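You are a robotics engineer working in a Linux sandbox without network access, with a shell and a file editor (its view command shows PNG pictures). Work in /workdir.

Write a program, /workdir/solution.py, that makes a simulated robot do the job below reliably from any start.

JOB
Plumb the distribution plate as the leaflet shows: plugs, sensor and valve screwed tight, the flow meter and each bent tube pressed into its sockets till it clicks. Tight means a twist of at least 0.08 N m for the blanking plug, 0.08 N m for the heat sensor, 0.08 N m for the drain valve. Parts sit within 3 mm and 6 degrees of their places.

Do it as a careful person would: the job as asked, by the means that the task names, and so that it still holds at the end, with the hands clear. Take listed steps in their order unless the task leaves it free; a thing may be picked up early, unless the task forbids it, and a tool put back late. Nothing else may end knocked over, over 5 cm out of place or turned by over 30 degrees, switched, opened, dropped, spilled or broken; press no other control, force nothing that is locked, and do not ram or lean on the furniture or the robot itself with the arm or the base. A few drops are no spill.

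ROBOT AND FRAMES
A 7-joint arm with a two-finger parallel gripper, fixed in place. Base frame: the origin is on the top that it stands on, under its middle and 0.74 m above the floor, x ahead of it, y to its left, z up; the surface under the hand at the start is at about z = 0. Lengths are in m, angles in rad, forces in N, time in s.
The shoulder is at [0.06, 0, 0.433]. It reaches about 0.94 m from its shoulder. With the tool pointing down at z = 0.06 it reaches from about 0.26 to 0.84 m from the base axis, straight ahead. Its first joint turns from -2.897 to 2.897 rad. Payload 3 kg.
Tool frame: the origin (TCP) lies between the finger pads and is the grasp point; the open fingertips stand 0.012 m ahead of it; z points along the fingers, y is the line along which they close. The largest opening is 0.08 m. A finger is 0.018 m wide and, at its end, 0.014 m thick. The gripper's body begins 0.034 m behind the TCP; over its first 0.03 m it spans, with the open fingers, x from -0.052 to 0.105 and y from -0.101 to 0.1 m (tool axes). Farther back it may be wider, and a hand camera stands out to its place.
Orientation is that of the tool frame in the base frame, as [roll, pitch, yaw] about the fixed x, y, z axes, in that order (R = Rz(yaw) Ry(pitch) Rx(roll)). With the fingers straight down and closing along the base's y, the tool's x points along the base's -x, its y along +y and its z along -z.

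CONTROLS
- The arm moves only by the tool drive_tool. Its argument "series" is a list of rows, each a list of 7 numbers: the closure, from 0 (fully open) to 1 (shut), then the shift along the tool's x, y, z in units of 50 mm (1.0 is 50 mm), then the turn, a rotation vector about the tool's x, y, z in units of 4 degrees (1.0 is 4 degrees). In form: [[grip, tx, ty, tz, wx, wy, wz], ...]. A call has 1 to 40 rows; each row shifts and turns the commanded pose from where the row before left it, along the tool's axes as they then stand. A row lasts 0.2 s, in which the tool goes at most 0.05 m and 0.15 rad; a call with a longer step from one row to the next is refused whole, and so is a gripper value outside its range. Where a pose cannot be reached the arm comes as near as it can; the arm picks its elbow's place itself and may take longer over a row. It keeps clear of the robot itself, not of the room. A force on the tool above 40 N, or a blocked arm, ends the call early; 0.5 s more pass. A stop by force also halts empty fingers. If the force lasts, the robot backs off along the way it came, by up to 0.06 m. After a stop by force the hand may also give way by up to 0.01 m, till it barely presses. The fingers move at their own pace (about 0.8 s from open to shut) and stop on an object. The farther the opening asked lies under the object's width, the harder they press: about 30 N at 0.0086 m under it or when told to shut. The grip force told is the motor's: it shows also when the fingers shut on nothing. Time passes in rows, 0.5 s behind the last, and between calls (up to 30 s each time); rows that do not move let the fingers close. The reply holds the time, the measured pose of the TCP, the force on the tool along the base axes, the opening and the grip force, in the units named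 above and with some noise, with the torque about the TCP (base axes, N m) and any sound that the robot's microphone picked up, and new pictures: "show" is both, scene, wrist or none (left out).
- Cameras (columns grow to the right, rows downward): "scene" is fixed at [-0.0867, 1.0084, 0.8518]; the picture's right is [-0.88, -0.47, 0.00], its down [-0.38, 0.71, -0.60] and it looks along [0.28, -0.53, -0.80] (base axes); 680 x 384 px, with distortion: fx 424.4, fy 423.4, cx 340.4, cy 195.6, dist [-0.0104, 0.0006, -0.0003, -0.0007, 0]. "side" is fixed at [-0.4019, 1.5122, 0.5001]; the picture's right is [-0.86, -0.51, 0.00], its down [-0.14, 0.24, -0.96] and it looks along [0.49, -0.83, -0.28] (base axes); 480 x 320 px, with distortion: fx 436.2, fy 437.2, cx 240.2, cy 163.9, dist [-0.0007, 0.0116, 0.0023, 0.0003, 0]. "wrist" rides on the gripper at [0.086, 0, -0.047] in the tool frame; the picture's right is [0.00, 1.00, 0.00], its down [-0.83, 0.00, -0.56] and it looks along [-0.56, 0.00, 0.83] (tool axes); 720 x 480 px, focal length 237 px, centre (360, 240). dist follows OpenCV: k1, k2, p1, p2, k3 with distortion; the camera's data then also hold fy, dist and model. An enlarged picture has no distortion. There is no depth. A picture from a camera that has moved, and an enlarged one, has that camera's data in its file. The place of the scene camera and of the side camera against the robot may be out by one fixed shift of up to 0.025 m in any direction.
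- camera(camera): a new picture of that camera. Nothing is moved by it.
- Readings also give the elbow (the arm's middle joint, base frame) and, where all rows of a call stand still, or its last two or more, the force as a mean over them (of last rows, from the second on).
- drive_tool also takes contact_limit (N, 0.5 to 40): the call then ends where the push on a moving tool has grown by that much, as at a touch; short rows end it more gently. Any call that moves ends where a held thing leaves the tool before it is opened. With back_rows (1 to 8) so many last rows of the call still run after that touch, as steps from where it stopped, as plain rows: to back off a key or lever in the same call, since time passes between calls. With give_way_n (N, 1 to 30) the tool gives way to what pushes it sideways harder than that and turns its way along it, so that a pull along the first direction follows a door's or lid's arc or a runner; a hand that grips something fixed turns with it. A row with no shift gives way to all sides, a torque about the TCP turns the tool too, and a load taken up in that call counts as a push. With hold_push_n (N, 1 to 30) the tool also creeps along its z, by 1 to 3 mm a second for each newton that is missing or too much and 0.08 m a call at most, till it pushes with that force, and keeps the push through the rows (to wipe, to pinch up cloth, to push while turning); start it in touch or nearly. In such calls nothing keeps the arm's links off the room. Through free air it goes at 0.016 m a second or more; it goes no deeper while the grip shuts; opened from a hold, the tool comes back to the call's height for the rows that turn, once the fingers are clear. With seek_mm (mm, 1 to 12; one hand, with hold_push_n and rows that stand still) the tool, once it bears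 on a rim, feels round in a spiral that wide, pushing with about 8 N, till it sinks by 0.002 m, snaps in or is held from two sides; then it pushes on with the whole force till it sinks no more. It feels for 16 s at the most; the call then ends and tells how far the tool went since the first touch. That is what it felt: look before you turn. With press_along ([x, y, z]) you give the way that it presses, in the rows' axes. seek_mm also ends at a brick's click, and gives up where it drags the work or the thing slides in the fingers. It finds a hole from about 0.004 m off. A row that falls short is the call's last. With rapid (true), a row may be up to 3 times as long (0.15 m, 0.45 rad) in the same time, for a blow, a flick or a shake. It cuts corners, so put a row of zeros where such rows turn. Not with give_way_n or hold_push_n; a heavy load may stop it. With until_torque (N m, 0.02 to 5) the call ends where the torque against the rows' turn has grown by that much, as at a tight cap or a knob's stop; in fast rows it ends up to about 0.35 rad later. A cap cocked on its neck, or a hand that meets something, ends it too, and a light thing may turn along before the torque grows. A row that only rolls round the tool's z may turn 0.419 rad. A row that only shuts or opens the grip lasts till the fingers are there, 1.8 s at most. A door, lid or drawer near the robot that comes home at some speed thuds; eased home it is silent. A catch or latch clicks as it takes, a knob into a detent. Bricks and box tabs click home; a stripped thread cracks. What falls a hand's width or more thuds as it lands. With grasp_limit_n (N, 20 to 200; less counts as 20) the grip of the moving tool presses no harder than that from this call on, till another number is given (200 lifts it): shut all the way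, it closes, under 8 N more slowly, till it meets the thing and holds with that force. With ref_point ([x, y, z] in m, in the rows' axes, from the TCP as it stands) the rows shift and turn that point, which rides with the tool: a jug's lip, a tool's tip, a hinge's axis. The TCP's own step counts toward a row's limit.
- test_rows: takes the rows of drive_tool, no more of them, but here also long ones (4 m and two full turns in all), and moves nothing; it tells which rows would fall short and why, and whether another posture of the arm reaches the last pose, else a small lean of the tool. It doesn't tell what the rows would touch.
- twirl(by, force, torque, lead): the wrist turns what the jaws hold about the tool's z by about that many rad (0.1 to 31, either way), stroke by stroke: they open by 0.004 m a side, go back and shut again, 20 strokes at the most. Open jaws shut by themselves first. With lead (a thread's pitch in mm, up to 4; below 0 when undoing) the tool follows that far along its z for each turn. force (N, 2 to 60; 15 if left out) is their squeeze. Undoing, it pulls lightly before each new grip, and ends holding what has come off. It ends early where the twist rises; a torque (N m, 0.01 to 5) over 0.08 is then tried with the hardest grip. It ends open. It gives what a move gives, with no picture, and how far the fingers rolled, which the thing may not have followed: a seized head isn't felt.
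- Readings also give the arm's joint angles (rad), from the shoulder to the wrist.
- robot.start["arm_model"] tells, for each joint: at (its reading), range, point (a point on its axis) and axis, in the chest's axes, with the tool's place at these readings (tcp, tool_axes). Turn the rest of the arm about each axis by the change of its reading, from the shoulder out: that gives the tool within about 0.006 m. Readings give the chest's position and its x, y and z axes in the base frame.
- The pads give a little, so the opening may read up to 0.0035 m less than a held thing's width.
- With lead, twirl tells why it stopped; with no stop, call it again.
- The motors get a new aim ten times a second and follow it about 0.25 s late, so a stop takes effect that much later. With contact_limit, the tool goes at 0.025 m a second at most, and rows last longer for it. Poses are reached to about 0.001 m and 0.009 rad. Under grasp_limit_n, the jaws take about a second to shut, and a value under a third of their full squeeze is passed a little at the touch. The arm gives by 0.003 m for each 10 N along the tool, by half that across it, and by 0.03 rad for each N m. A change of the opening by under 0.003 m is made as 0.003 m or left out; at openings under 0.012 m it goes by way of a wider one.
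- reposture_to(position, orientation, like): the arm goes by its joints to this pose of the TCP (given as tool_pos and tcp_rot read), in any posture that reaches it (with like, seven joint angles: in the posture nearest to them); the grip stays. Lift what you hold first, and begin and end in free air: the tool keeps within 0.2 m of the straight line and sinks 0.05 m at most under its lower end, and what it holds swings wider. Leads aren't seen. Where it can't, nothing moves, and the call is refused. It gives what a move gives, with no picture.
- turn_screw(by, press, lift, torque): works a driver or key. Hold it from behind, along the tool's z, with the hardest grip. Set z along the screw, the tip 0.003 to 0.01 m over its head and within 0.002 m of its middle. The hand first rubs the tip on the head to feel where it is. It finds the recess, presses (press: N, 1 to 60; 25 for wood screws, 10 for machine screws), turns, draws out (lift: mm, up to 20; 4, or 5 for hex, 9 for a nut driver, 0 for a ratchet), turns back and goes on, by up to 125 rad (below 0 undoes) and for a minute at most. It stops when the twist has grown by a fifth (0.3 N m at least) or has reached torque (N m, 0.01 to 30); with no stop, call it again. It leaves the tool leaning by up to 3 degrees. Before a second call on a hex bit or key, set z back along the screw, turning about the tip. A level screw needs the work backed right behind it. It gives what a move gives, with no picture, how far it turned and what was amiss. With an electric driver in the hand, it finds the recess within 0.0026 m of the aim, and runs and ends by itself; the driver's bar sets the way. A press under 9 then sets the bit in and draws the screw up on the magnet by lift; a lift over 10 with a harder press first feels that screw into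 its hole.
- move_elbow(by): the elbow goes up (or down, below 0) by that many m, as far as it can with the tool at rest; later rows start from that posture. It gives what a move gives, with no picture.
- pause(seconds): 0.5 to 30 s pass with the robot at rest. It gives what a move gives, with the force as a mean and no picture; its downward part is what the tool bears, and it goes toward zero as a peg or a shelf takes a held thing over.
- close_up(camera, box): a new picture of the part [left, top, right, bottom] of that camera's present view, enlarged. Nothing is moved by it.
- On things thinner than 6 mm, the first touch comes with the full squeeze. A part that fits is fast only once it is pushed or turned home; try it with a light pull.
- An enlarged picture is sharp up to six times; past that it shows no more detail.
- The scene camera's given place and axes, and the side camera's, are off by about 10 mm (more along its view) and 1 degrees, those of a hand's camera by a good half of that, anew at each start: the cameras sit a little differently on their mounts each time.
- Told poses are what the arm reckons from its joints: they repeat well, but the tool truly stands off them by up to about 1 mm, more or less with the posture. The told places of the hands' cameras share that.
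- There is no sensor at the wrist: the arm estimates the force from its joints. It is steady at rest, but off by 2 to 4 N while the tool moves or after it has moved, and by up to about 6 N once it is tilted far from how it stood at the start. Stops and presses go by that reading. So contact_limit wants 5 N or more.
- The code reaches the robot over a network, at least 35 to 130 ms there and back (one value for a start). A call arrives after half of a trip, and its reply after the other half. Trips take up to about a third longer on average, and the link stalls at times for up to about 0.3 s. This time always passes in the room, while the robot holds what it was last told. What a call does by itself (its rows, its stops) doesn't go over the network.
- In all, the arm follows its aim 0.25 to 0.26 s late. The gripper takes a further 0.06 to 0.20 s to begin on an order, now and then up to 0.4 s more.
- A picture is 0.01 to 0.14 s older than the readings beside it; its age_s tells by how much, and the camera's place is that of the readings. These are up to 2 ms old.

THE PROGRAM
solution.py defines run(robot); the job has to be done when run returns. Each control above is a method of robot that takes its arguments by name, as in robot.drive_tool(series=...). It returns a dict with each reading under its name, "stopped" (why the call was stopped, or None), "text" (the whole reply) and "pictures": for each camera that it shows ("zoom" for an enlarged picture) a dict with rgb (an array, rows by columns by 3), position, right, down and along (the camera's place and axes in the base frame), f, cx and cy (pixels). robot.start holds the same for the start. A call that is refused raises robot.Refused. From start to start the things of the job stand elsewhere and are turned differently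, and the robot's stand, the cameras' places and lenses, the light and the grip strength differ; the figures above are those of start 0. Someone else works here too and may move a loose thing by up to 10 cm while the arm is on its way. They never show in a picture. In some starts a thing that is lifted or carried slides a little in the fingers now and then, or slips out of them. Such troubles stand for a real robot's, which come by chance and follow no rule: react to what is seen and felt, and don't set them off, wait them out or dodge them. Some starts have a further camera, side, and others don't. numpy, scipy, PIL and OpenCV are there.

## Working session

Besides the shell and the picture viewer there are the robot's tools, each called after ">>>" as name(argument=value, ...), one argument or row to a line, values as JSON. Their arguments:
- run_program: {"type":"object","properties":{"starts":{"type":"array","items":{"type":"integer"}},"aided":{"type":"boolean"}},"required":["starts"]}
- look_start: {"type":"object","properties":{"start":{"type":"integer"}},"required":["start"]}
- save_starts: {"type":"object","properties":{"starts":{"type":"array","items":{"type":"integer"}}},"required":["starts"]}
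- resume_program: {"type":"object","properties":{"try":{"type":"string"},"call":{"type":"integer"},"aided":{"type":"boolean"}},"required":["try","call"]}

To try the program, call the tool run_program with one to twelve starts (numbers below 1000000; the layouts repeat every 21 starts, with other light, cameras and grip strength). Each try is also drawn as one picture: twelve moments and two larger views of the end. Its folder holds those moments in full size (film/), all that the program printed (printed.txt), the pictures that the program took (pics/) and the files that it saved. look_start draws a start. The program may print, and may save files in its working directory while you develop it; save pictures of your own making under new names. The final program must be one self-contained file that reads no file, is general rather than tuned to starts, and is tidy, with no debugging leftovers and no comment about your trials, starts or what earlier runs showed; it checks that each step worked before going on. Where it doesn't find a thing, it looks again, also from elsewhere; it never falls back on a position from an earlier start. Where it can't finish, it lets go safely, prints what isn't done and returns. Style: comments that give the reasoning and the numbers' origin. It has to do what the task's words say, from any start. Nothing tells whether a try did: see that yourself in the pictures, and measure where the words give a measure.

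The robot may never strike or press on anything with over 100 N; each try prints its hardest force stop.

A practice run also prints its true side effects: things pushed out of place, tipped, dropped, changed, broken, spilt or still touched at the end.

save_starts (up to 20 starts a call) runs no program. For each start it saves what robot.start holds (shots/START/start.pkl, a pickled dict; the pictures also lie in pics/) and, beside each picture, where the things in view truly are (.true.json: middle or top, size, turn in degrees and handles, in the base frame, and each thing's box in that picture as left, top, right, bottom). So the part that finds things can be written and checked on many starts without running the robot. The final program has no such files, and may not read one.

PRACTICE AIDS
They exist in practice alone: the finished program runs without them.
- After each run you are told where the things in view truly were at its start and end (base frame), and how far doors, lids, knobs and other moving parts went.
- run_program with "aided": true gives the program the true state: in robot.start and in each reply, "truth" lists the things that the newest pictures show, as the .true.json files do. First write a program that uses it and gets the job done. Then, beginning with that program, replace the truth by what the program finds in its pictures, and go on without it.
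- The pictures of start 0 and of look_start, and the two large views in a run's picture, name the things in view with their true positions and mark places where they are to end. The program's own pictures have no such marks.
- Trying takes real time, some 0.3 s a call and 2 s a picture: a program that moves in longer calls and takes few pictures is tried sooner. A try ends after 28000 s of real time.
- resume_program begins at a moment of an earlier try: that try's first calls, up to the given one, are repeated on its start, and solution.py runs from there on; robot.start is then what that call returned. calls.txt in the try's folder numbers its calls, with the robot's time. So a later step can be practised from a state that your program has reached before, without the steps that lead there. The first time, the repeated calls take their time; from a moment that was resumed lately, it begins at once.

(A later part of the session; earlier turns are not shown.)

```bash
cd /workdir; cat src/60_sight.py src/65_stock.py src/80_work.py
```

```text
# ------------------------------------------------------------------------------------------------
# Looking round
# ------------------------------------------------------------------------------------------------

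# The survey: a spot in the plate's frame, the hand's spin, and the camera's distance. Each part of
# the table round the plate shows from three or more sides; the near views look into the gaps
# between the plate and the racks.
SURVEY = [(0, 0, 0, 0.34), (0, 0.02, -1.3, 0.34), (-0.16, 0.03, -1.3, 0.22), (-0.22, 0.05, -1.3, 0.34),
          (-0.25, -0.03, 0, 0.34), (-0.2, -0.08, 1.5, 0.34), (-0.16, -0.04, 1.8, 0.22), (0.02, 0.02, 1.5, 0.34),
          (0, -0.05, 2.9, 0.34), (0.12, -0.13, 2.6, 0.34), (0.25, -0.03, 3.1, 0.34), (0.4, 0.02, 2.7, 0.34),
          (0.33, 0.1, 1.3, 0.34), (0.16, 0.14, 0, 0.34), (0.17, 0.03, -0.6, 0.22), (0.36, 0.12, -1.3, 0.34)]
REGION = (-0.42, 0.54), (-0.36, 0.32)       # where parts may lie, in the plate's frame
# Till the table has been seen: anything up to 0.11 m high, and a leaflet of any width close behind the plate.
UNSEEN = Model([box([-1, -1, 0], [1, 1, 0.11]), box([-1, 0, -0.16], [1, 0.302, 0], frame(rot(X * 62 * DEG), Y * 0.17))])


def viewpoint(target, away, spin, slant, ahead):
    """The hand's pose that shows the target under a slant from the vertical, and at an angle ahead of the fingers."""
    x, y = target[:2] - SHOULDER
    facing = rot(Z * (np.arctan2(y, x) + spin))
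    R = facing @ rot(-Y * (slant - ahead)) @ hand_down(0)
    return frame(R, target - facing @ [np.sin(slant), 0, -np.cos(slant)] * away - R @ CAMERA[:3, 3])


class Cell:
    """The robot with what it knows of its table."""

    def __init__(self, robot):
        self.robot, self.arm = robot, Arm(robot)
        self.seat, self.plate = Seat(), None
        self.fixtures, self.loose, self.fitted = [], [], []
        self.waiting = []           # parts that cannot be moved till others are out of their way
        self.failed = []            # poses of the hand that did not work, so that a new try differs
        self.lost = []              # parts that have to be sought anew, with the poses that they had last
        self.load, self.searches = None, 0

    def things(self, *but):
        return [thing for thing in self.fixtures + self.fitted + self.loose if thing not in but]

    def snap(self, points, margin=8):
        """An enlarged picture from the hand's camera that holds the points."""
        whole = View({'rgb': np.zeros((*PICTURE[::-1], 0)), 'f': FOCAL, 'cx': CENTRE[0], 'cy': CENTRE[1]},
                     self.seat.place(self.arm.pose))
        uv = np.clip(whole.pixels(np.asarray(points)), 0, PICTURE)
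        half = PICTURE / 2 * np.clip(((np.ptp(uv, axis=0) + 2 * margin) / PICTURE).max(), 1 / 6, 1)
        middle = np.clip((uv.min(0) + uv.max(0)) / 2, half, PICTURE - half)
        return self.snap_box(np.r_[middle - half, middle + half])

    def snap_box(self, corners):
        picture = self.robot.close_up(camera='wrist', box=np.round(corners).astype(int).tolist())['pictures']['zoom']
        return View(picture, self.seat.place(self.arm.pose), self.arm.pose, self.arm.width)

    def vantages(self, target, away):
        """Clear poses within reach that show the target, with their spins and slants.

        Close to the robot's foot only far and slanting views are to be had, so these fill up a short list.
        """
        rows = np.array([(spin, slant * DEG, ahead * DEG) for spin in np.arange(SPIN_LOW + 0.25, SPIN_HIGH - 0.2, 0.3)
                         for slant, ahead in ((8, 12), (20, 20), (32, 32), (40, 22), (50, 22), (45, 10))])
        points, found = np.r_[PALM_SKIN, finger_skin(self.arm.width)], []
        for more in 1, 1.3, 1.6:
            hands = np.array([viewpoint(target, away * more, *row) for row in rows])
            good = (room_at(self.arm, self.things(), hands) > 0.1) & (least_gap(self.things(), hands, points) > 0.015)
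            found.append((hands[good], rows[good, 0], rows[good, 1]))
            if good.sum() >= 12:
                break
        return [np.concatenate(column) for column in zip(*found)]

    def tour(self, stops):
        """Pictures of the table from the stops, which are given as in SURVEY."""
        views = []
        for x, y, spin, away in stops:
            hands, spins, slants = self.vantages(put(self.plate, [x, y, 0]), away)
            if len(hands):
                travel(self.arm, hands[np.argmin(abs(spins - spin) + 1.5 * abs(slants - 20 * DEG))], self.things())
                views.append(self.snap_box([120, 0, 600, 320]))     # the part of the picture above the fingers
        return views

    def find_plate(self):
        """The plate's rough place from the fixed camera, bettered with the hand's."""
        picture = self.robot.camera(camera='scene')['pictures']['scene']
        pose = frame(np.c_[picture['right'], picture['down'], picture['along']], picture['position'])
        _, self.plate = search_plate(View(picture, pose))
        self.fixtures = [STAND, Thing(WALL, self.plate), Thing(UNSEEN, self.plate)]
        for view in self.tour([(0, -0.02, 0, 0.4)]):
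            score, self.plate = match_plate(view, self.plate, 0.1, np.arange(-6, 7) * DEG, 0.003)
            if score > 0.35:
                return
        raise Trouble('the plate was not found')

    def survey(self):
        """Calibrates the hand's camera on the plate, and finds the racks and the leaflet. Gives the views."""
        self.find_plate()
        self.fixtures = [STAND, Thing(WALL, self.plate), Thing(UNSEEN, self.plate)]
        views = self.tour(SURVEY)
        self.seat, self.plate = calibrate(views, self.plate)
        self.fixtures = [STAND, Thing(WALL, self.plate), Thing(PLATE, self.plate), find_leaflet(views, self.plate),
                         *[find_board(model, views, self.plate) for model in BOARDS]]
        return views

    def look_round(self, part, count=3):
        """Close pictures of a part and what is near it, from sides that differ and are not hidden."""
        kind, target = part.model, put(part.pose, part.model.middle)
        hands, spins, _ = self.vantages(target, 0.2 + kind.size / 2)
        if not len(hands):
            raise Trouble(f'the {kind.name} cannot be looked at')
        eyes = carry(hands, CAMERA[None, :3, 3])[:, 0]
        points, others = put(part.pose, kind.skin[::len(kind.skin) // 30]), self.things(part)
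        merit = np.array([1 - hides(others, points, eye).mean() for eye in eyes]) - 0.03 * abs(spins - polar(self.arm.pose)[5])
        sights, chosen = unit(target - eyes), []
        for _ in range(count):
            parted = np.min([np.minimum(length(sights - sights[i]), 0.7) for i in chosen] or [0], 0)
            chosen.append(np.argmax(merit + 1.5 * parted))
        views = []
        for i in sorted(chosen, key=lambda i: spins[i], reverse=bool(spins[chosen].mean() < polar(self.arm.pose)[5])):
            travel(self.arm, hands[i], self.things())
            views.append(self.snap(target + np.r_[np.eye(3)[:2], -np.eye(3)[:2]] * (kind.size + 0.06)))
        return views

# ------------------------------------------------------------------------------------------------
# Keeping track of the loose parts
# ------------------------------------------------------------------------------------------------

SURE, LIKELY = 0.5, 0.36        # true parts score 0.55 to 0.8, less if half hidden; look-alikes stay under 0.5
# What stands out most is sought first, so that it cannot pass for a plainer part.
SEARCH_ORDER = sorted(KINDS, key=lambda kind: (kind.screwed, ['green', 'red', 'orange', 'blue', 'gold', 'black', 'white',
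                                                              'silver', 'steel'].index(kind.colour)))


def missing(cell, kind):
    return sum(sort is kind for sort, _ in STEPS) - sum(part.model is kind for part in cell.fitted + cell.loose)


def straightened(kind, pose):
    """The pose set upright if it leans by no more than a fit errs, which is most for a short part."""
    on_the_table = abs(pose[2, 3]) < 0.002
    if lean(pose) > (2 if not kind.screwed else 10 if on_the_table else 5) * DEG:
        return pose
    pose = frame(p=put(pose, kind.middle)) @ frame(swing(pose[:3, 2], Z) @ pose[:3, :3]) @ frame(p=-kind.middle)
    return shifted(pose, -Z * pose[2, 3] * on_the_table)


def square_round(cell, point, half):
    return [(middle - half, middle + half) for middle in put(inv(cell.plate), point)[:2]]


def inspect(cell, part):
    """Looks closely at where the part should be, and sets its pose anew. Gives its score and the pictures."""
    kind, known = part.model, cell.things(part)
    views = [view.reduced(2) for view in cell.look_round(part)]
    region = square_round(cell, put(part.pose, kind.middle), kind.size + 0.03)
    bars = find_bars(views, cell.plate, region, [kind.radius])[kind.radius]
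    found = find_kind(kind, 1, bars, views, known, np.arange(-2, 3) * 15 * DEG)
    score, pose = best_first(found + [judge(kind, part.pose, views, known, reach) for reach in (0.0012, 0.003)])[0]
    if score > LIKELY:
        part.pose = straightened(kind, pose)
    return score, views


def take_stock(cell, views, region=REGION):
    """Adds the missing parts that show clearly to the loose ones. Gives the doubtful sightings, best first."""
    kinds = [kind for kind in SEARCH_ORDER if missing(cell, kind)]
    bars, doubtful = find_bars(views, cell.plate, region, sorted({kind.radius for kind in kinds})), []
    for kind in kinds:
        count = missing(cell, kind)
        for score, pose in find_kind(kind, count, bars[kind.radius], views, cell.things())[:count + 2]:
            if score > SURE and missing(cell, kind):
                cell.loose.append(Thing(kind, pose))
            elif score > 0.25:
                doubtful.append((score, Thing(kind, pose)))
    return [part for _, part in best_first(doubtful)]


def settle_doubts(cell, doubtful):
    """Takes a close look at doubtful sightings of parts that are still missing."""
    weak = []
    for part in doubtful:
        if missing(cell, part.model) and distance(cell.loose, put(part.pose, part.model.marks)).min() > 0:
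            score, _ = inspect(cell, part)
            if score > SURE:
                cell.loose.append(part)
            elif score > LIKELY:
                weak.append((score, part))
    for _, part in best_first(weak):
        if missing(cell, part.model) and distance(cell.loose, put(part.pose, part.model.marks)).min() > 0:
            cell.loose.append(part)


def search(cell, kind, near=None):
    """Looks for a missing part: round the point near which it was last seen, then all over the table."""
    count = missing(cell, kind)
    if near is not None:
        x, y, _ = put(inv(cell.plate), near)
        views = cell.tour([(x, y, spin, 0.32) for spin in (-1.5, -0.3, 0.9, 2.1, 3.2)])
        settle_doubts(cell, take_stock(cell, views, square_round(cell, near, 0.13 + kind.size)))
    if missing(cell, kind) == count:
        cell.searches += 1          # each new search looks from other sides
        turn = 0.5 * np.sin(2.0 * cell.searches)
        settle_doubts(cell, take_stock(cell, cell.tour([(x, y, spin + turn, 0.85 * away) for x, y, spin, away in SURVEY])))


def locate(cell, part):
    """Makes sure of a part's pose just before it is handled. Gives the pictures."""
    score, views = inspect(cell, part)
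    if score < LIKELY:
        lose(cell, part)
        raise Trouble(f'the {part.model.name} is not where it was')
    return views


def lose(cell, part):
    cell.loose.remove(part)
    cell.lost.append(part)

# ------------------------------------------------------------------------------------------------
# Taking and leaving parts
# ------------------------------------------------------------------------------------------------

GIVE = 0.0003           # the arm gives by 3 mm for each 10 N along the tool


class Load:
    """A part in the fingers, with its pose in the tool frame."""

    def __init__(self, part, grip):
        self.part, self.kind, self.grip, self.pose = part, part.model, grip, inv(grip.hand)

    @property
    def skin(self):
        return put(self.pose, self.kind.skin[::3])


def check_hold(cell):
    """Notes where the held part is now, or that it is gone."""
    arm, load = cell.arm, cell.load
    load.part.pose = arm.pose @ load.pose
    if arm.width < 0.005:
        cell.load = None
        lose(cell, load.part)
        raise Trouble(f'the {load.kind.name} is not in the fingers')


def pick_up(cell, part, move, views):
    """Takes the part with the move's grip, and lifts it clear of what it stood in."""
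    arm, kind, grip = cell.arm, part.model, move.grip
    arm.grip(grip.width + 2 * PLAY)
    cell.failed.append(part.pose @ move.turn @ grip.hand)
    travel(arm, backed(cell.failed[-1]), cell.things())
    # A last look shows whether it is still there, and takes out the arm's error at this posture.
    views = views + [cell.snap(put(part.pose, kind.skin), 40).grained(put(part.pose, kind.middle), 0.0005)]
    sigma = np.array([0.0015] * 3 + [0.0003 / kind.size] * 3)
    pose, found, seen = fit_outline(kind, part.pose, views, screen(cell.things(part)), sigma, 0.0012, 0.0008, grip.hold)
    if seen[-1] > 3 and found[-1] / seen[-1] < 0.4 * found[:-1].sum() / seen[:-1].sum():
        cell.failed.pop()
        raise Trouble(f'the {kind.name} has been moved')
    point = put(move.turn, grip.hold[:3, 3])
    part.pose = shifted(part.pose, put(pose, point) - put(part.pose, point))
    hand = part.pose @ move.turn @ grip.hand
    if not arm.reaches([hand]):
        raise Trouble(f'the {kind.name} is out of reach')
    go(arm, [backed(hand, 0.035)])
    if not feel(arm, backed(hand, 0.003)) and apart(arm.pose, hand)[0] > 0.004:
        raise Trouble(f'the fingers met something on their way to the {kind.name}')
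    feel(arm, hand)
    arm.grip(0)
    cell.load = Load(part, grip)
    check_hold(cell)
    if not grip.rough and abs(arm.width - grip.width + 0.0007) > 0.003:
        let_go(cell)
        raise Trouble(f'the fingers did not close squarely on the {kind.name}')
    free = feel(arm, lifted(arm.pose, 0.03), 12)
    check_hold(cell)
    if not free:
        feel(arm, hand)
        let_go(cell)
        raise Trouble(f'the {kind.name} is caught')
    cell.failed.pop()


def let_go(cell):
    """Opens the fingers round the part, and draws them back."""
    arm, load = cell.arm, cell.load
    load.part.pose, cell.load = arm.pose @ load.pose, None
    arm.grip(max(arm.width, load.grip.width) + 2 * PLAY)
    if not feel(arm, backed(arm.pose, 0.035)):
        raise Trouble('the fingers are caught')
    go(arm, [backed(arm.pose, STANDOFF - 0.035)])


def relax(arm, zero):
    """Takes the push off, so that the hand does not spring down when it opens."""
    push = arm.force[2] - zero[2]
    if push > 3:
        go(arm, [lifted(arm.pose, GIVE * (push - 2))], rest=2)


def carry_to(cell, goal, height):
    """Brings the held part to a height over the goal."""
    try:
        travel(cell.arm, lifted(goal, height) @ inv(cell.load.pose), cell.things(cell.load.part), cell.load.skin)
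    finally:
        check_hold(cell)


def fit_in_hand(cell, view):
    """Finds the held part's pose anew: between the pads it can slide and roll, but not shift across or swivel."""
    load = cell.load
    hold, kind = load.grip.hold, load.kind
    sigma = np.array([0.0015, 0.0003, 0.0015, 5 * DEG, 2 * DEG, 0.3 * DEG])
    pose, found, seen = fit_outline(kind, view.hand @ load.pose, [view], screen([]), sigma, 0.002, pivot=hold)
    load.pose = inv(view.hand) @ pose
    return found[0] / max(seen[0], 1e-9)


def set_down(cell, goal):
    """Puts the held part down on the table, about at the goal."""
    arm, load = cell.arm, cell.load
    carry_to(cell, goal, 0.025)
    if not load.grip.rough:
        fit_in_hand(cell, cell.snap(put(arm.pose @ load.pose, load.kind.skin)))
    hand = goal @ inv(load.pose)
    go(arm, [lifted(hand, 0.012)], rest=3)
    zero = arm.force
    feel(arm, hand, 7)
    relax(arm, zero)
    let_go(cell)


# ------------------------------------------------------------------------------------------------
# Fitting parts
# ------------------------------------------------------------------------------------------------

LEAD = 0.001337         # of the threads, measured over their three turns
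TIGHT = 0.15            # N m; nearly twice the least that counts as tight, and the threads bear it


def place_in_sight(cell, view, place, part):
    """The place as it shows in the view, which is free of the arm's and the camera's errors."""
    sigma = np.array([0.001, 0.001, 0.0006, 0.004, 0.004, 0.004])
    hidden = screen([part] + [thing for thing in cell.fitted + cell.loose if thing is not part])
    plate, found, seen = fit_outline(PLATE, cell.plate, [view], hidden, sigma, 0.0015, pivot=inv(cell.plate) @ place)
    if found[0] < 0.2 * seen[0]:
        raise Trouble('the plate does not show clearly')
    return plate @ inv(cell.plate) @ place


def snap_place(cell, part, place):
    """A picture of the part, its place and the next sockets, whose spacing tells the plate's distance."""
    around = np.r_[np.eye(3)[:2], -np.eye(3)[:2]] * 0.045
    return cell.snap(np.r_[put(part.pose, part.model.skin), (put(place, part.model.feet)[:, None] + around).reshape(-1, 3)])


def aim(cell, place):
    """Looks at the held part over its place. Gives the pose of the hand that puts it there."""
    load = cell.load
    check_hold(cell)
    view = snap_place(cell, load.part, place)
    score = fit_in_hand(cell, view)
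    check_hold(cell)
    goal = place_in_sight(cell, view, place, load.part)
    if not load.kind.screwed:
        return goal @ inv(load.pose)
    if tilt(load.pose) > 8 * DEG:
        raise Trouble(f'the {load.kind.name} sits askew in the fingers')
    hand = place @ load.grip.hand           # the hand stays upright, since it is to turn about its own axis
    return shifted(hand, goal[:3, 3] - (hand @ load.pose)[:3, 3])


def steer(arm, load, hand, heights):
    """Lowers the part to the heights over the hand's goal in turn. Gives how far its feet are off at the end.

    Joints that stand still stick, so errors are best taken out on the way down.
    """
    for height in heights:
        if not arm.follow([lifted(hand, height)], 0.004, rest=2):
            raise Trouble(f"the arm was stopped: {arm.reply['stopped']}")
    feet = put(load.pose, load.kind.feet)
    return length((put(arm.pose, feet) - put(hand, feet))[:, :2]).max()


def lower_in(cell, place):
    """Sets the held part's feet into their holes. Gives the hand's pose once it is home, and the idle force."""
    arm, load = cell.arm, cell.load
    mouth = (PORT_TOP if load.kind.screwed else SOCKET_TOP) - SEATED
    carry_to(cell, place, mouth + 0.022)
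    steer(arm, load, aim(cell, place), mouth + np.array([0.012, 0.008]))
    for _ in range(3):
        hand = aim(cell, place)
        for _ in range(3):
            if steer(arm, load, hand, mouth + np.array([0.005, 0.003, 0.0015])) < 0.0004:
                break
        zero, depth = arm.force, mouth if load.kind.screwed else 0.006
        while (height := arm.pose[2, 3] - hand[2, 3]) > 0.003 - depth * load.kind.screwed and arm.force[2] - zero[2] < (4 if load.kind.screwed else 12):
            go(arm, [lifted(arm.pose, -0.0012)], rest=2)
            check_hold(cell)
        if height < (mouth + 0.0008 if load.kind.screwed else 0.006):
            return hand, zero
        go(arm, [lifted(arm.pose, 0.012)], 0.004, rest=2)
    raise Trouble(f'the {load.kind.name} does not go into its holes')


def screw_in(cell, place):
    """Screws the held part in, stroke by stroke, till it is tight."""
    arm, load = cell.arm, cell.load
    hand, zero = lower_in(cell, place)
    start, turned = arm.pose, 0.0
    while turned < 2 * np.pi * 4.5:
        reply = arm.note(cell.robot.twirl(by=STROKE, lead=LEAD * 1000, torque=TIGHT))
        arm.opening, turned = arm.width, turned + reply['fingers rolled']
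        if reply['stopped']:
            break
        go(arm, [lifted(start, -LEAD * turned / 2 / np.pi)], rest=2)
    let_go(cell)
    if 'twist' not in (reply['stopped'] or ''):
        raise Trouble(f'the {load.kind.name} does not come tight')


def push_home(cell, zero):
    """Presses the held part down, harder step by step, till it clicks. Tells whether it did."""
    arm = cell.arm
    for _ in range(14):
        if any('snap' in sound for sound in arm.sounds) or arm.force[2] - zero[2] > 28:
            break
        go(arm, [lifted(arm.pose, -0.0012)], rest=2)
    relax(arm, zero)
    return any('snap' in sound for sound in arm.sounds)


def press_in(cell, place):
    arm, load = cell.arm, cell.load
    arm.sounds.clear()
    hand, zero = lower_in(cell, place)
    clicked = push_home(cell, zero)
    let_go(cell)
    if not clicked:
        raise Trouble(f'the {load.kind.name} did not click')


def seat_error(cell, part, place):
    """How far the part's highest foot stands over its seat, and how well the part shows there."""
    part.pose = place
    view = snap_place(cell, part, place)
    goal = place_in_sight(cell, view, place, part)
    sigma = np.array([0.0002, 0.0002, 0.003, 0.01, 0.02, 0.002])
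    pose, found, seen = fit_outline(part.model, goal, [view], screen(cell.things(part)), sigma, 0.002)
    return put(inv(goal) @ pose, part.model.feet)[:, 2].max(), found[0] / max(seen[0], 1e-9)


def advance(cell, part, place):
    """Makes one move toward fitting the part. Tells whether it is fitted now."""
    cell.waiting = []
    views = locate(cell, part)
    move, last = plan_step(cell, part, place)
    while move.blockers:
        cell.waiting.append(part)
        part, last = max(move.blockers, key=lambda thing: thing.model.size), False
        views = locate(cell, part)
        move = plan_aside(cell, part)
    pick_up(cell, part, move, views)
    if not last:
        set_down(cell, move.goal)
        return False
    (screw_in if part.model.screwed else press_in)(cell, move.goal)
    height, score = seat_error(cell, part, move.goal)
    cell.loose.remove(part)
    cell.fitted.append(part)
    return True


def recover(cell):
    arm = cell.arm
    if cell.load:
        load = cell.load
        set_down(cell, shifted(on_table(load.kind, load.part.pose), (open_spots(cell, load.part)[0] - load.part.pose[:3, 3]) * [1, 1, 0]))
    feel(arm, backed(arm.pose, 0.03))


def do_step(cell, kind, place):
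    for _ in range(14):
        try:
            while cell.lost:
                part = cell.lost.pop()
                search(cell, part.model, put(part.pose, part.model.middle))
            parts = [part for part in cell.loose if part.model is kind]
            if not parts:
                search(cell, kind)
            elif advance(cell, min(parts, key=lambda part: lean(part.pose)), place):
                return True
        except Trouble as trouble:
            print(f'Trying again: {trouble}.')
            recover(cell)
    return False


def run(robot):
    cell = Cell(robot)
    settle_doubts(cell, take_stock(cell, cell.survey()))
    for kind, place in STEPS:
        if not do_step(cell, kind, cell.plate @ place):
            break
    go(cell.arm, [lifted(cell.arm.pose, 0.1)])
```

```bash
cd /workdir; cat src/70_grasp.py dev/log.py dev/exp_head.py
```

```text
# ------------------------------------------------------------------------------------------------
# Choosing how to hold a part. Costs are in rough units of one extra move of a part.
# ------------------------------------------------------------------------------------------------

PLAY = 0.004            # on either side of a part between the open fingers
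STANDOFF = 0.05         # the hand comes and goes straight along its fingers for this far
MOST_TILT = 65 * DEG
STROKE = 60 * DEG       # one turn of the hand in screwing; short enough for the port next to the robot's stand
TIP_GAP, PALM_GAP = 0.0012, 0.0035      # arm and sight err by about 1 mm; the palm's shape is less sure
PALM_CORNERS = PALM_SKIN[ConvexHull(PALM_SKIN).vertices]
IN_THE_WAY = 1.2        # the cost of clearing one loose part away first
# Where on the pads a hold may lie (tool x and z), and the cost. The corners reach what lies flat.
PAD_SPOTS = [(0, 0.003, 0), (0, 0.0075, 0.1), (0.006, 0.0085, 0.3), (-0.006, 0.0085, 0.3)]

Grip = namedtuple('Grip', 'hand hold width rough')          # the hand and the hold in the part's frame
Move = namedtuple('Move', 'cost grip turn goal blockers')


def hand_skin(openings):
    """Points on the hand at each opening, and the gap that each point should keep."""
    tips = finger_skin(openings)
    points = np.concatenate([tips, np.broadcast_to(PALM_SKIN, (len(tips), *PALM_SKIN.shape))], 1)
    return points, np.r_[np.full(tips.shape[1], TIP_GAP), np.full(len(PALM_SKIN), PALM_GAP)]


def backed(hands, by=STANDOFF):
    return hands @ frame(p=-Z * by)


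def lifted(poses, by):
    return frame(p=Z * by) @ poses


def ride(poses, points):
    """Each set of points under its own pose."""
    return points @ poses[:, :3, :3].transpose(0, 2, 1) + poses[:, None, :3, 3]


def tilt(hands):
    return np.arccos(np.clip(-hands[..., 2, 2], -1, 1))


def squeeze(slack, ample=0.004):
    """The cost of a narrow margin; no margin at all rules a pose out."""
    return np.where(slack < 0, np.inf, 0.4 * (1 - np.minimum(slack / ample, 1)) ** 2)


def leaning(ups, widths):
    """The tilts of hands, given the third rows of their poses; endless if too great or if the hand is in the table."""
    angle = np.arccos(np.clip(-ups[:, 2], -1, 1))
    tip = ups[:, 3] + 0.012 * ups[:, 2] - 0.009 * abs(ups[:, 0]) - (widths / 2 + PLAY + 0.014) * abs(ups[:, 1])
    angle[(angle > MOST_TILT) | (tip < TIP_GAP)] = np.inf
    for some in batches(np.flatnonzero(np.isfinite(angle)), 10000):
        angle[some[(ups[some, :3] @ PALM_CORNERS.T).min(1) + ups[some, 3] < PALM_GAP]] = np.inf
    return angle


class Grips:
    """All ways to take a part where it is: its holds, with the hand at any pitch and any spot of the pads.

    A round part counts as lying in any of its turns, which begin with a level x axis.
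    """

    def __init__(self, part):
        kind, self.part, self.turns = part.model, part, np.eye(4)[None]
        if kind.screwed:
            self.turns = frame(rot(Z * np.arctan2(-part.pose[2, 0], part.pose[2, 1]))) @ kind.turns
        frames, widths, costs = (np.array(column) for column in zip(*kind.holds))
        # To stand up what lies takes nearly all the pitch that the hand's shape allows.
        pitches = np.arange(0, 360, 5 if lean(part.pose) > 10 * DEG else 7.5 if kind.screwed else 15) * DEG
        ways = np.array([frame(rot(Y * pitch)) @ frame(p=[-x, 0, -z]) for pitch in pitches for x, z, _ in PAD_SPOTS])
        tilts = np.array([leaning((up @ frames @ ways).transpose(1, 0, 2).reshape(-1, 4), np.repeat(widths, len(ways)))
                          for up in (part.pose @ self.turns)[:, 2]])
        usable = np.flatnonzero(np.isfinite(tilts).any(0))
        holds, way = np.divmod(usable, len(ways))
        self.tilts, self.hands = tilts[:, usable], frames[holds] @ ways[way]
        self.holds, self.widths, self.rough = holds, widths[holds], costs[holds] >= ROUGH
        lever = length((frames[:, :3, 3] - kind.skin.mean(0))[:, :2])
        self.costs = (costs + 3 * lever)[holds] + np.array(PAD_SPOTS)[way % len(PAD_SPOTS), 2]
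        self.kind, self.starts = kind, part.pose @ self.turns

    def __getitem__(self, i):
        return Grip(self.hands[i], self.kind.holds[self.holds[i]][0], self.widths[i], self.rough[i])

    def axial(self):
        """The grips in which a roll of the hand turns the part about its own axis."""
        return (tilt(self.hands) < DEG) & (length(self.hands[:, :2, 3]) < 0.001) & ~self.rough

    def fits(self, some):
        """Whether the hand gets round the part, and touches it with its pads only."""
        shut, wide = hand_skin(self.widths[some])[0], hand_skin(self.widths[some] + PLAY)[0]
        points = np.concatenate([ride(self.hands[some], shut), ride(backed(self.hands[some], 0.025), wide)], 1)
        return distance([Thing(self.kind, np.eye(4))], points, 0.001).min(1) > -0.0008

    def blindness(self, some):
        """From 0 to 1, how little the hand's camera sees of the part's feet."""
        rim = np.array([rot(Z * k * np.pi / 4) @ [0.0075, 0, 0.002] for k in range(8)])
        points = np.tile((self.kind.feet[:, None] + rim).reshape(-1, 3), (len(some), 1, 1))
        in_hand = ride(np.linalg.inv(self.hands[some]), points)
        eyes = np.broadcast_to(carry(self.hands[some], CAMERA[None, :3, 3]), points.shape)
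        seen = ~self.kind.shape.hides(points.reshape(-1, 3), eyes).reshape(len(some), -1)
        ahead = put(inv(CAMERA), in_hand)
        seen &= (abs(ahead[..., :2]) * FOCAL < ahead[..., 2:] * (CENTRE - 15)).all(-1)
        for width in np.unique(self.widths[some]):
            rows = self.widths[some] == width
            seen[rows] &= ~Shape(fingers(width)).hides(in_hand[rows].reshape(-1, 3), CAMERA[:3, 3]).reshape(rows.sum(), -1)
        # A foot seen from straight above tells little, even where nothing covers it.
        slant = length(unit(eyes - points)[..., :2])
        share = np.minimum((seen * np.minimum(slant / 0.3, 1)).reshape(len(some), -1, 8).sum(2) / 4, 1)
        return 1 - 0.85 * share.max(1) - 0.15 * share.min(1)


def access(cell, part, poses, hands, widths):
    """What it costs to take or leave the part at each pose with each hand, and which loose parts are in the way."""
    skin, gaps = hand_skin(np.minimum(widths + 2 * PLAY, OPEN))
    others = [thing for thing in cell.loose if thing is not part]
    slack, loose_slack = np.full(len(hands), 0.004), np.full((len(hands), len(others)), 0.004)
    alive = np.arange(len(hands))
    for back, up in (0, 0), (STANDOFF, 0), (0, 0.025), (0, 0.06), (STANDOFF, 0.05):
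        points = ride(lifted(backed(hands[alive], back), up), skin[alive])
        slack[alive] = np.minimum(slack[alive], (clearance(cell.fixtures + cell.fitted, points, 0.008) - gaps).min(1))
        points, alive = points[slack[alive] >= 0], alive[slack[alive] >= 0]
        if not len(alive):
            break
        # The part may touch its neighbours where it lies, but it must not be caught under one.
        load = carry(lifted(poses[alive], up / 2), part.model.skin[::3])
        for k, thing in enumerate(others):
            if length(hands[alive, :3, 3] - thing.pose[:3, 3]).min() < 0.35:
                near = np.minimum((distance([thing], points, 0.009) - gaps).min(1) - 0.001,
                                  3 * (distance([thing], load, 0.001).min(1) + 0.001))
                loose_slack[alive, k] = np.minimum(loose_slack[alive, k], near)
    room = np.full(len(hands), -1.0)
    if len(alive):
        stations = np.concatenate([hands[alive], backed(hands[alive]), lifted(backed(hands[alive]), 0.03)])
        room[alive] = room_at(cell.arm, cell.fixtures, stations).reshape(3, -1).min(0)
    blocked = loose_slack < 0
    slack = np.minimum(slack, np.where(blocked, 1, loose_slack).min(1, initial=1))
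    clearing = np.where(blocked, [np.inf if thing in cell.waiting else IN_THE_WAY + 2 * lean(thing.model.rests[0]) for thing in others], 0).sum(1)
    shunned = sum((abs(hands - failed)[:, :3] < [0.25, 0.25, 0.25, 0.015]).all((1, 2)) for failed in cell.failed)
    return (squeeze(slack) + squeeze(room - 0.04, 0.3) + clearing + 0.7 * shunned,
            [{thing for thing, flag in zip(others, row) if flag} for row in blocked])


def plan_move(cell, grips, goals, extra, limit, exact=False):
    """The cheapest way, under limit, to bring a part to one of the goals; None if there is none.

    extra is a further cost for each grip. An exact move wants an upright hand and the feet in sight.
    The grips are tried in the order of their tilts' cost, till the rest cannot beat the best so far.
    """
    part, starts = grips.part, grips.starts
    if not len(goals) or np.all(extra >= limit):
        return None
    ending = leaning(goals[0, 2] @ grips.hands, grips.widths)       # the goals differ in spot and heading only
    bound = grips.costs + extra + (1.0 if exact else 0.3) * ending + 0.3 * grips.tilts
    order = np.argsort(bound, axis=None)[:min(np.isfinite(bound).sum(), 9000)]
    best, ends = None, {}
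    for turn, some in (np.unravel_index(chunk, bound.shape) for chunk in batches(order, 60)):
        if bound[turn[0], some[0]] >= limit:
            break
        costs = bound[turn, some] + (0.6 * grips.blindness(some) if exact else 0)
        keep = (costs < limit) & grips.fits(some)
        if not keep.any():
            continue
        turn, some, costs = turn[keep], some[keep], costs[keep]
        taking, blockers = access(cell, part, starts[turn], starts[turn] @ grips.hands[some], grips.widths[some])
        for k in np.argsort(costs + taking):
            if costs[k] + taking[k] >= limit:
                break
            g = some[k]
            if g not in ends:
                leaving, more = access(cell, part, goals, goals @ grips.hands[g], np.full(len(goals), grips.widths[g]))
                if exact and grips.kind.screwed:        # a stroke takes the hand on through the goals before it
                    sweep = [np.arange(len(goals)) - k for k in range(round(STROKE * len(goals) / 2 / np.pi) + 1)]
                    leaving, more = leaving[sweep].max(0), [set().union(*(more[i] for i in row)) for row in zip(*sweep)]
                ends[g] = leaving.min(), goals[leaving.argmin()], more[leaving.argmin()]
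            cost = costs[k] + taking[k] + ends[g][0]
            if cost < limit:
                best, limit = Move(cost, grips[g], grips.turns[turn[k]], ends[g][1], blockers[k] | ends[g][2]), cost - 0.06
    return best


def open_spots(cell, part, count=2):
    """Spots of the table with much room round them, well within reach.

    A part that is only in the way leaves the best spot to the parts that have to be gripped anew.
    """
    size = part.model.size
    grid = np.array([[x, y, 0] for x in np.arange(-0.38, 0.5 - size, 0.02) for y in np.arange(size - 0.33, 0.33 - size, 0.02)])
    spots = put(cell.plate, grid) * [1, 1, 0]
    free = np.min([distance(cell.things(part), spots + Z * z, 0.25) for z in (0.01, 0.04, 0.08)], 0) - size
    remote = 0.6 * np.maximum(abs(length(spots[:, :2] - SHOULDER) - 0.53) - 0.1, 0) + 0.02 * length(spots - part.pose[:3, 3])
    if cell.waiting:
        free = np.minimum(free, length(spots - spots[np.argmax(np.minimum(free, 0.12) - remote)]) - size - 0.05)
    return spots[spread_out(spots, np.argsort(remote - np.minimum(free, 0.1)), 0.08, count)]


def parking(kind, pose, spots):
    """The pose, with the part's middle over each spot, at all headings."""
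    pose = shifted(pose, -put(pose, kind.middle) * [1, 1, 0])
    return np.array([frame(rot(Z * k * np.pi / 6), spot) @ pose for spot in spots for k in range(12)])


def on_table(kind, pose):
    return shifted(pose, -Z * put(pose, kind.skin)[:, 2].min())


def height_of_weight(kind, pose):
    return put(on_table(kind, pose), kind.skin.mean(0))[2]


def landings(kind, rest):
    """Poses in which a part can be let go so that it ends in the rest, each with a cost.

    The hand cannot pitch by a full quarter turn close to the table. So the part may still lean, by
    two thirds of the angle at which it would tip, and may fall the last few mm.
    """
    poses = [(rest, 0)]
    for side in 1, -1:
        for angle in side * np.array([3, 6, 12, 18]) * DEG:
            near, nearer = (height_of_weight(kind, rest @ frame(rot(X * angle * k))) for k in (1.6, 1.4))
            if near <= nearer:
                break
            poses.append((on_table(kind, rest @ frame(rot(X * angle))), 0.2 + 2 * abs(angle)))
    return sorted([(lifted(pose, drop), cost + 120 * drop) for pose, cost in poses for drop in (0, 0.003, 0.006)],
                  key=lambda row: row[1])


def plan_fitting(cell, grips, place):
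    """The move that takes a part to its place at once, if one is to be had."""
    extra = np.where(grips.axial(), 0, np.inf) if grips.kind.screwed else 0.0
    return plan_move(cell, grips, place @ grips.kind.turns, extra, 7, exact=True)


def plan_standing(cell, grips, limit=9):
    """A move that stands a part up at an open spot, if it can stand."""
    kind, best = grips.kind, None
    if lean(kind.rests[0]) < DEG and limit > 1:
        spots = open_spots(cell, grips.part)
        for pose, cost in landings(kind, kind.rests[0])[:1 if lean(grips.starts[0]) < 10 * DEG else None]:
            extra = np.where(grips.rough, np.inf, 1 + cost)
            best = plan_move(cell, grips, parking(kind, pose, spots), extra, best.cost - 0.1 if best else limit) or best
    return best


def plan_lying(cell, grips, limit, useful=lambda pose: True):
    """A move that lays a part down at an open spot, in a pose that is useful."""
    kind, now = grips.kind, on_table(grips.kind, grips.starts[0])
    rests = sorted([rest for rest in kind.rests if 60 * DEG < lean(rest) < 100 * DEG], key=lambda rest: -rest[2, :3] @ now[2, :3])
    options = [(pose, np.where(grips.rough, np.inf, 1.5 + cost)) for rest in rests[:2] for pose, cost in landings(kind, rest)]
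    if lean(now) < 120 * DEG and height_of_weight(kind, now) < height_of_weight(kind, rests[0]) + 0.008:
        options.insert(0, (lifted(now, 0.002), 1.5))
    spots, tries = open_spots(cell, grips.part, 3), 0
    for pose, extra in options:
        goals = parking(kind, pose, spots)
        while tries < 16 and (move := plan_move(cell, grips, goals, extra, limit)):
            if useful(move.goal):
                return move
            tries += 1
            goals = goals[(np.array([apart(goal, move.goal) for goal in goals]) > [0.07, 40 * DEG]).any(1)]
    return None


def plan_aside(cell, part):
    """A move that takes a part out of the way."""
    grips = Grips(part)
    move = plan_standing(cell, grips) or plan_lying(cell, grips, 9)
    if not move:
        raise Trouble(f'no way to move the {part.model.name} aside')
    return move


def plan_step(cell, part, place):
    """The next move toward fitting a part, and whether it is the last: else it is parked for a better grip."""
    def grips_at(pose):
        grips = Grips(Thing(part.model, pose))
        grips.part = part
        return grips

    def useful(pose):
        settled = max(part.model.rests, key=lambda rest: rest[2, :3] @ pose[2, :3])
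        pose = pose @ frame(swing(settled[2, :3], pose[2, :3]))
        grips = grips_at(on_table(part.model, pose))
        return lean(settled) < DEG or plan_standing(cell, grips, 4.5) or plan_fitting(cell, grips, place)

    grips = Grips(part)
    direct = plan_fitting(cell, grips, place)
    parked = plan_standing(cell, grips, direct.cost - 0.1 if direct else 9)
    if direct and parked:
        later = plan_fitting(cell, grips_at(parked.goal), place)
        if not later or parked.cost + later.cost > direct.cost:
            parked = None
    if not (direct or parked) or (parked or direct).blockers:
        parked = plan_lying(cell, grips, (parked or direct).cost - 1.5 if parked or direct else 9, useful) or parked
    if not (direct or parked):
        raise Trouble(f'no way to take hold of the {part.model.name}')
    return parked or direct, not parked

# ---- development logging
_T0=time.time();_C=[None];_PICS=[]
def P(*a): print('%4d %4d'%(time.time()-_T0,_C[0].arm.reply['t'] if _C[0] else 0),*a,flush=True)
class Spy:
    def __init__(s,r): s.r=r;s.truth=[];s.Refused=r.Refused;s.start=r.start;s.n=0;s.see(r.start)
    def see(s,r):
        if r.get('truth'): s.truth=r['truth']
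    def __getattr__(s,n):
        def f(**k):
            s.n+=1;r=getattr(s.r,n)(**k);s.see(r)
            if r.get('stopped') and 'twist at' not in r['stopped']: P('   STOP',s.n,n,r['stopped'][:110],np.array(r.get('tool_pos',0))*1e3,r.get('ft_force'))
            h=[l for l in r['text'].splitlines() if l.startswith('heard')]
            if h: P('   SOUND',h)
            return r
        return f
def _err(k,T):
    tr=[t for t in _C[0].robot.truth if t['name'].replace('bent ','')==k.name]
    if not tr: return ''
    H=[Q for kk,Q in STEPS if kk is k][0][:3,:3];s=k.skin@H.T;cen=put(T,((s.min(0)+s.max(0))/2)@H)
    t=min(tr,key=lambda t:length(cen-t['centre']));return 'err %s tilt %.1f/%s'%(((cen-t['centre'])*1e3).round(1),lean(T)/DEG,t['tilt'])
def _nm(k): return k.name.split()[k.screwed or k is METER]
def _say(m,part):
    h=part.pose@m.turn@m.grip.hand;e=m.goal@m.grip.hand
    return '%.2f t%d/%d hold %s'%(m.cost,tilt(h)/DEG,tilt(e)/DEG,(m.grip.hold[:3,3]*1e3).round())+(' lean%d'%(lean(m.goal)/DEG) if lean(m.goal)>.1 else '')+(' rough' if m.grip.rough else '')+''.join(' !'+b.model.name[:6] for b in m.blockers)
def _wrap(name,after=None,before=None):
    g=globals()[name]
    def f(*a,**k):
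        if before: before(*a,**k)
        r=g(*a,**k)
        if after: after(r,*a,**k)
        return r
    globals()[name]=f
def _draw(view,items,tag):
    im=view.rgb.copy()
    for model,T,hid in items:
        p,t,w=model.contour(put(inv(T),view.eye))
        if len(p):
            k=~hid(put(T,p),view);p=p[k]
        for a in view.pixels(put(T,p)):
            if abs(a).max()<5000: cv2.circle(im,tuple((a*16).astype(int).tolist()),12,(255,0,255) if model is not PLATE else (255,255,0),-1,cv2.LINE_AA,4)
    cv2.imwrite('o%04d_%s.jpg'%(_C[0].robot.n,tag),im[...,::-1])
def _keep(tag,**k):
    pickle.dump(k,open('k%04d_%s.pkl'%(_C[0].robot.n,tag),'wb'))
def _things(ts): return [(getattr(t.model,'name',''),t.pose) for t in ts]
_wrap('take_stock',lambda r,c,*a:P('stock',[_nm(p.model) for p in c.loose],'doubt',[_nm(p.model) for p in r if missing(c,p.model)]))
def _a(r,c,p):
    P('inspect',_nm(p.model),'%.2f'%r[0],put(p.pose,p.model.middle)*1e3,'lean %.0f'%(lean(p.pose)/DEG),_err(p.model,p.pose))
    for i,v in enumerate(r[1]): _draw(v,[(p.model,p.pose,screen(c.things(p)))],'insp%d'%i)
_wrap('inspect',_a)
_wrap('plan_step',lambda r,c,p,pl:P('plan',_nm(p.model),_say(r[0],p),r[1]))
_wrap('plan_aside',lambda r,c,p:P('aside',_nm(p.model),_say(r,p)))
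_wrap('pick_up',lambda r,c,p,m,v:P('picked call',c.robot.n,'w %.1f'%(c.arm.width*1e3)))
_fo=fit_outline
def fit_outline(*a,**k):
    r=_fo(*a,**k)
    if sys._getframe(1).f_code.co_name=='pick_up': P('  hover',r[1]/(r[2]+1e-9),r[2],(r[0][:3,3]-a[1][:3,3])*1e3);_draw(a[2][-1],[(a[0],r[0],a[3])],'hover')
    return r
import sys
def _b(c,v): c._was=c.load.pose.copy()
def _a(r,c,v):
    l=c.load;d=inv(l.grip.hold)@l.grip.hand@l.pose@l.grip.hold
    P('  inhand %.2f'%r,'shift',d[:3,3]*1e3,'rot',rotvec(d[:3,:3])/DEG,_err(l.kind,v.hand@l.pose))
    _keep('hand',view=pack(v),seat=(c.seat.camera,c.seat.drift),kind=l.kind.name,grip=tuple(l.grip),was=c._was,now=l.pose,plate=c.plate,truth=c.robot.truth,fitted=_things(c.fitted))
_wrap('fit_in_hand',_a,_b)
def _a(r,c,v,pl,p):
    P('  place',(r[:3,3]-pl[:3,3])*1e3,rotvec(r[:3,:3]@pl[:3,:3].T)/DEG)
    _draw(v,[(p.model,p.pose,screen([])),(PLATE,r@inv(pl)@c.plate,screen([p]+c.fitted))],'aim')
_wrap('place_in_sight',_a)
_wrap('steer',lambda r,a,l,h,hs:P('  steer %.2f'%(r*1e3),err6(a,lifted(h,hs[-1])),a.force))
_wrap('lower_in',lambda r,c,pl:P('  in',err6(c.arm,r[0]),c.arm.force-r[1]))
_wrap('push_home',lambda r,c,z:P('  push',r,c.arm.force-z,c.arm.pose[2,3]))
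_wrap('seat_error',lambda r,c,p,pl:P('SEAT',_nm(p.model),'%.1f %.2f'%(r[0]*1e3,r[1]),_err(p.model,pl),'call',c.robot.n))
_wrap('set_down',lambda r,c,g:P('set down, call',c.robot.n))
_wrap('search',None,lambda c,k,near=None:P('search',_nm(k),near))
_Cell=Cell
def Cell(robot):
    _C[0]=_Cell(Spy(robot));return _C[0]
def pack(v):
    return dict(rgb=cv2.imencode('.png',v.rgb)[1],f=v.f,cx=v.centre[0]+.5,cy=v.centre[1]+.5,hand=v.hand,opening=v.opening)
def _save(c,*a):
    _keep('cell',seat=(c.seat.camera,c.seat.drift),plate=c.plate,fix=[f.pose for f in c.fixtures],loose=_things(c.loose),fitted=_things(c.fitted),opening=c.arm.opening,start=c._start)
_wrap('advance',None,_save)
RESUME=None;LAST=13
def _restore(robot,f):
    d=pickle.load(open(f,'rb'));K={k.name:k for k in KINDS}
    c=_Cell.__new__(_Cell);sp=Spy(robot);now=robot.start;sp.start=d['start'];_Cell.__init__(c,sp);c.arm.note(now);_C[0]=c;c._start=d['start']
    sp.n=int(f.split('/')[-1][1:5])
    c.seat.camera,c.seat.drift=d['seat'];c.plate=d['plate'];c.arm.opening=d['opening']
    c.fixtures=[STAND]+[Thing(m,p) for m,p in zip([WALL,PLATE,LEAFLET]+BOARDS,d['fix'][1:])]
    c.loose=[Thing(K[n],p) for n,p in d['loose']];c.fitted=[Thing(K[n],p) for n,p in d['fitted']]
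    return c
def Cell(robot):
    _C[0]=_Cell(Spy(robot));_C[0]._start={k:v for k,v in robot.start.items() if k!='pictures'};return _C[0]
_run=run
def run(robot):
    if not RESUME: return _run(robot)
    c=_restore(robot,RESUME)
    for kind,place in STEPS[len(c.fitted):LAST]:
        if not do_step(c,kind,c.plate@place): break
np.set_printoptions(suppress=True,linewidth=200,precision=2)
import pickle,time
def err6(a,T):
    return np.r_[(a.pose[:3,3]-T[:3,3]),rotvec(a.pose[:3,:3]@T[:3,:3].T)]*1e3
```

```bash
cd /workdir; grep -n "^def \|^class " src/50_find.py; sed -n '/^def judge/,/^def find_kind/p' src/50_find.py; ls runs/026_start41 | head -30; ls runs/026_start41/pics | wc -l; cat dev/util.py
```

```text
13:def likeness(tones, colour):
22:def colour_support(views, points, colour):
33:def edge_support(view, poses, outline):
50:def rough_score(kind, poses, views):
66:def restful(kind, poses, known):
79:def find_board(model, views, plate):
96:def find_leaflet(views, plate):
114:def find_bars(views, plate, region, radii):
150:def slide(image, by):
154:def guesses(kind, points, directions, slopes):
172:def climb(kind, poses, views, rounds=7):
189:def signature(kind, poses):
195:def judge(kind, pose, views, known, reach=0.0012):
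207:def best_first(rows):
211:def find_kind(kind, count, bars, views, known, slopes=(0,)):
def judge(kind, pose, views, known, reach=0.0012):
    """Fits a pose to the views, and scores it by what shows of it past the known things."""
    near = [view for view in views if view.shows(view.pixels(put(pose, kind.marks))).any()]
    if not near:
        return 0.0, pose
    pose, found, seen = fit_outline(kind, pose, near, screen(known), reach * np.array([2] * 3 + [80] * 3), reach)
    whole = kind.looks[2].mean()
    edges = (found - CHANCE * seen) @ (1 / np.sqrt(seen * whole + 1e-9)) / (np.minimum(3 * seen / whole, 1).sum() + 0.3)
    colour = colour_support(near, put(pose, kind.marks)[None], kind.colour)[0]
    return (CHANCE + edges) * (0.2 + 0.8 * min(1, colour / 0.6)) * restful(kind, pose[None], known)[0], pose


def best_first(rows):
    return sorted(rows, key=lambda row: -row[0])


def find_kind(kind, count, bars, views, known, slopes=(0,)):
calls.txt
film
film.png
k0111_cell.pkl
k0132_hand.pkl
k0135_hand.pkl
k0183_cell.pkl
k0204_hand.pkl
k0207_hand.pkl
k0252_cell.pkl
k0273_hand.pkl
k0276_hand.pkl
k0327_cell.pkl
k0348_hand.pkl
k0351_hand.pkl
k0399_cell.pkl
k0421_hand.pkl
k0424_hand.pkl
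k0451_cell.pkl
k0472_hand.pkl
k0475_hand.pkl
k0499_cell.pkl
k0520_hand.pkl
k0523_hand.pkl
k0533_hand.pkl
k0550_hand.pkl
k0562_hand.pkl
k0569_cell.pkl
k0590_hand.pkl
k0593_hand.pkl
200
from lib import *
import pickle,time,glob,json,sys
np.set_printoptions(suppress=True,linewidth=200,precision=2)
def unpack(p,seat=Seat()):
    return View({**p,'rgb':cv2.imdecode(p['rgb'],1)},seat.place(p['hand']),p['hand'],p.get('opening',0.08))
def save(name,ims,cols,sc=1):
    h=max(x.shape[0] for x in ims);w=max(x.shape[1] for x in ims);b=[]
    for x in ims:
        if x.ndim==2: x=np.dstack([x]*3)
        y=np.zeros((h,w,3),np.uint8);y[:x.shape[0],:x.shape[1]]=np.clip(x,0,255)
        b.append(y if sc==1 else cv2.resize(y,None,fx=sc,fy=sc,interpolation=cv2.INTER_AREA if sc<1 else cv2.INTER_CUBIC))
    while len(b)%cols: b.append(np.zeros_like(b[0]))
    cv2.imwrite('/workdir/pics/'+name+'.png',np.vstack([np.hstack(b[i:i+cols]) for i in range(0,len(b),cols)])[...,::-1])
def draw(view,model,T,im=None,col=(255,0,255),hidden=None,sc=1):
    im=(view.rgb.copy() if sc==1 else cv2.resize(view.rgb,None,fx=sc,fy=sc,interpolation=cv2.INTER_CUBIC)) if im is None else im
    p,t,w=model.contour(put(inv(T),view.eye))
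    if hidden is not None and len(p):
        k=~hidden(put(T,p),view);p,t=p[k],t[k]
    for a,b in zip(view.pixels(put(T,p-t*.0004)),view.pixels(put(T,p+t*.0004))):
        if abs(a).max()<5000 and abs(b).max()<5000: cv2.line(im,tuple((((a+.5)*sc-.5)*16).astype(int).tolist()),tuple((((b+.5)*sc-.5)*16).astype(int).tolist()),col,1,cv2.LINE_AA,4)
    return im
def nohide(p,v): return np.zeros(len(p),bool)
def kind_of(t):
    return [k for k in KINDS if k.name==t['name'].replace('bent ','')][0]
def true_pose(t):
    k=kind_of(t);H=[T for kk,T in STEPS if kk is k][0]
    R=rot(Z*t['yaw']*DEG)@H[:3,:3]
    return frame(R,[*t['centre'][:2],t['foot_top_z'][0]])
def crop(v,k,T,size=240,hidden=None,txt=''):
    c=v.pixels(put(T,k.middle));h=max(20,length(k.shape.high-k.middle)*1.35*v.f/put(inv(v.pose),put(T,k.middle))[2]);z=size/2/h
    M=np.array([[z,0,size/2-z*c[0]],[0,z,size/2-z*c[1]]])
    w=View(dict(rgb=cv2.warpAffine(v.rgb,M,(size,size),flags=cv2.INTER_CUBIC),f=v.f*z,cx=0,cy=0),v.pose,v.hand,v.opening);w.centre=M@[*v.centre,1]
    im=draw(w,k,T,hidden=hidden);cv2.putText(im,txt,(2,14),0,.5,(255,255,0),1);return im
def bestviews(V,k,T):
    p=put(T,k.middle)
    return sorted([v for v in V if v.shows(v.pixels(p),15)],key=lambda v:length(v.eye-p))
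class Fake:
    class Refused(Exception): pass
    def __init__(s,start): s.start=start
def load(s,run=None):
    f=sorted(glob.glob(f'/workdir/runs/{run or "01[89]"}_start{s}/data.pkl'))[-1]
    d=pickle.load(open(f,'rb'));c=Cell(Fake(d['start']));c.seat.camera,c.seat.drift=d['seat'];c.plate=d['plate']
    c.fixtures=[Thing(m,p) for m,p in zip([STAND.model,WALL,PLATE,LEAFLET]+BOARDS,d['fix'])]
    return d,c
STARTS=[s for s in range(21,42) if glob.glob(f'/workdir/runs/01[89]_start{s}/data.pkl')]
def error(k,T,truth):
    tr=[t for t in truth if kind_of(t) is k]
    def cen(T):
        H=[P for kk,P in STEPS if kk is k][0][:3,:3];s=k.skin@H.T;return put(T,((s.min(0)+s.max(0))/2)@H)
    return min((length(cen(T)-t['centre'])*1e3,abs(lean(T)/DEG-t['tilt'])) for t in tr)
def pmap(f,xs):
    import multiprocessing as mp
    cv2.setNumThreads(1)
    with mp.Pool(2) as p:
        for r in p.imap(f,xs): yield r
```

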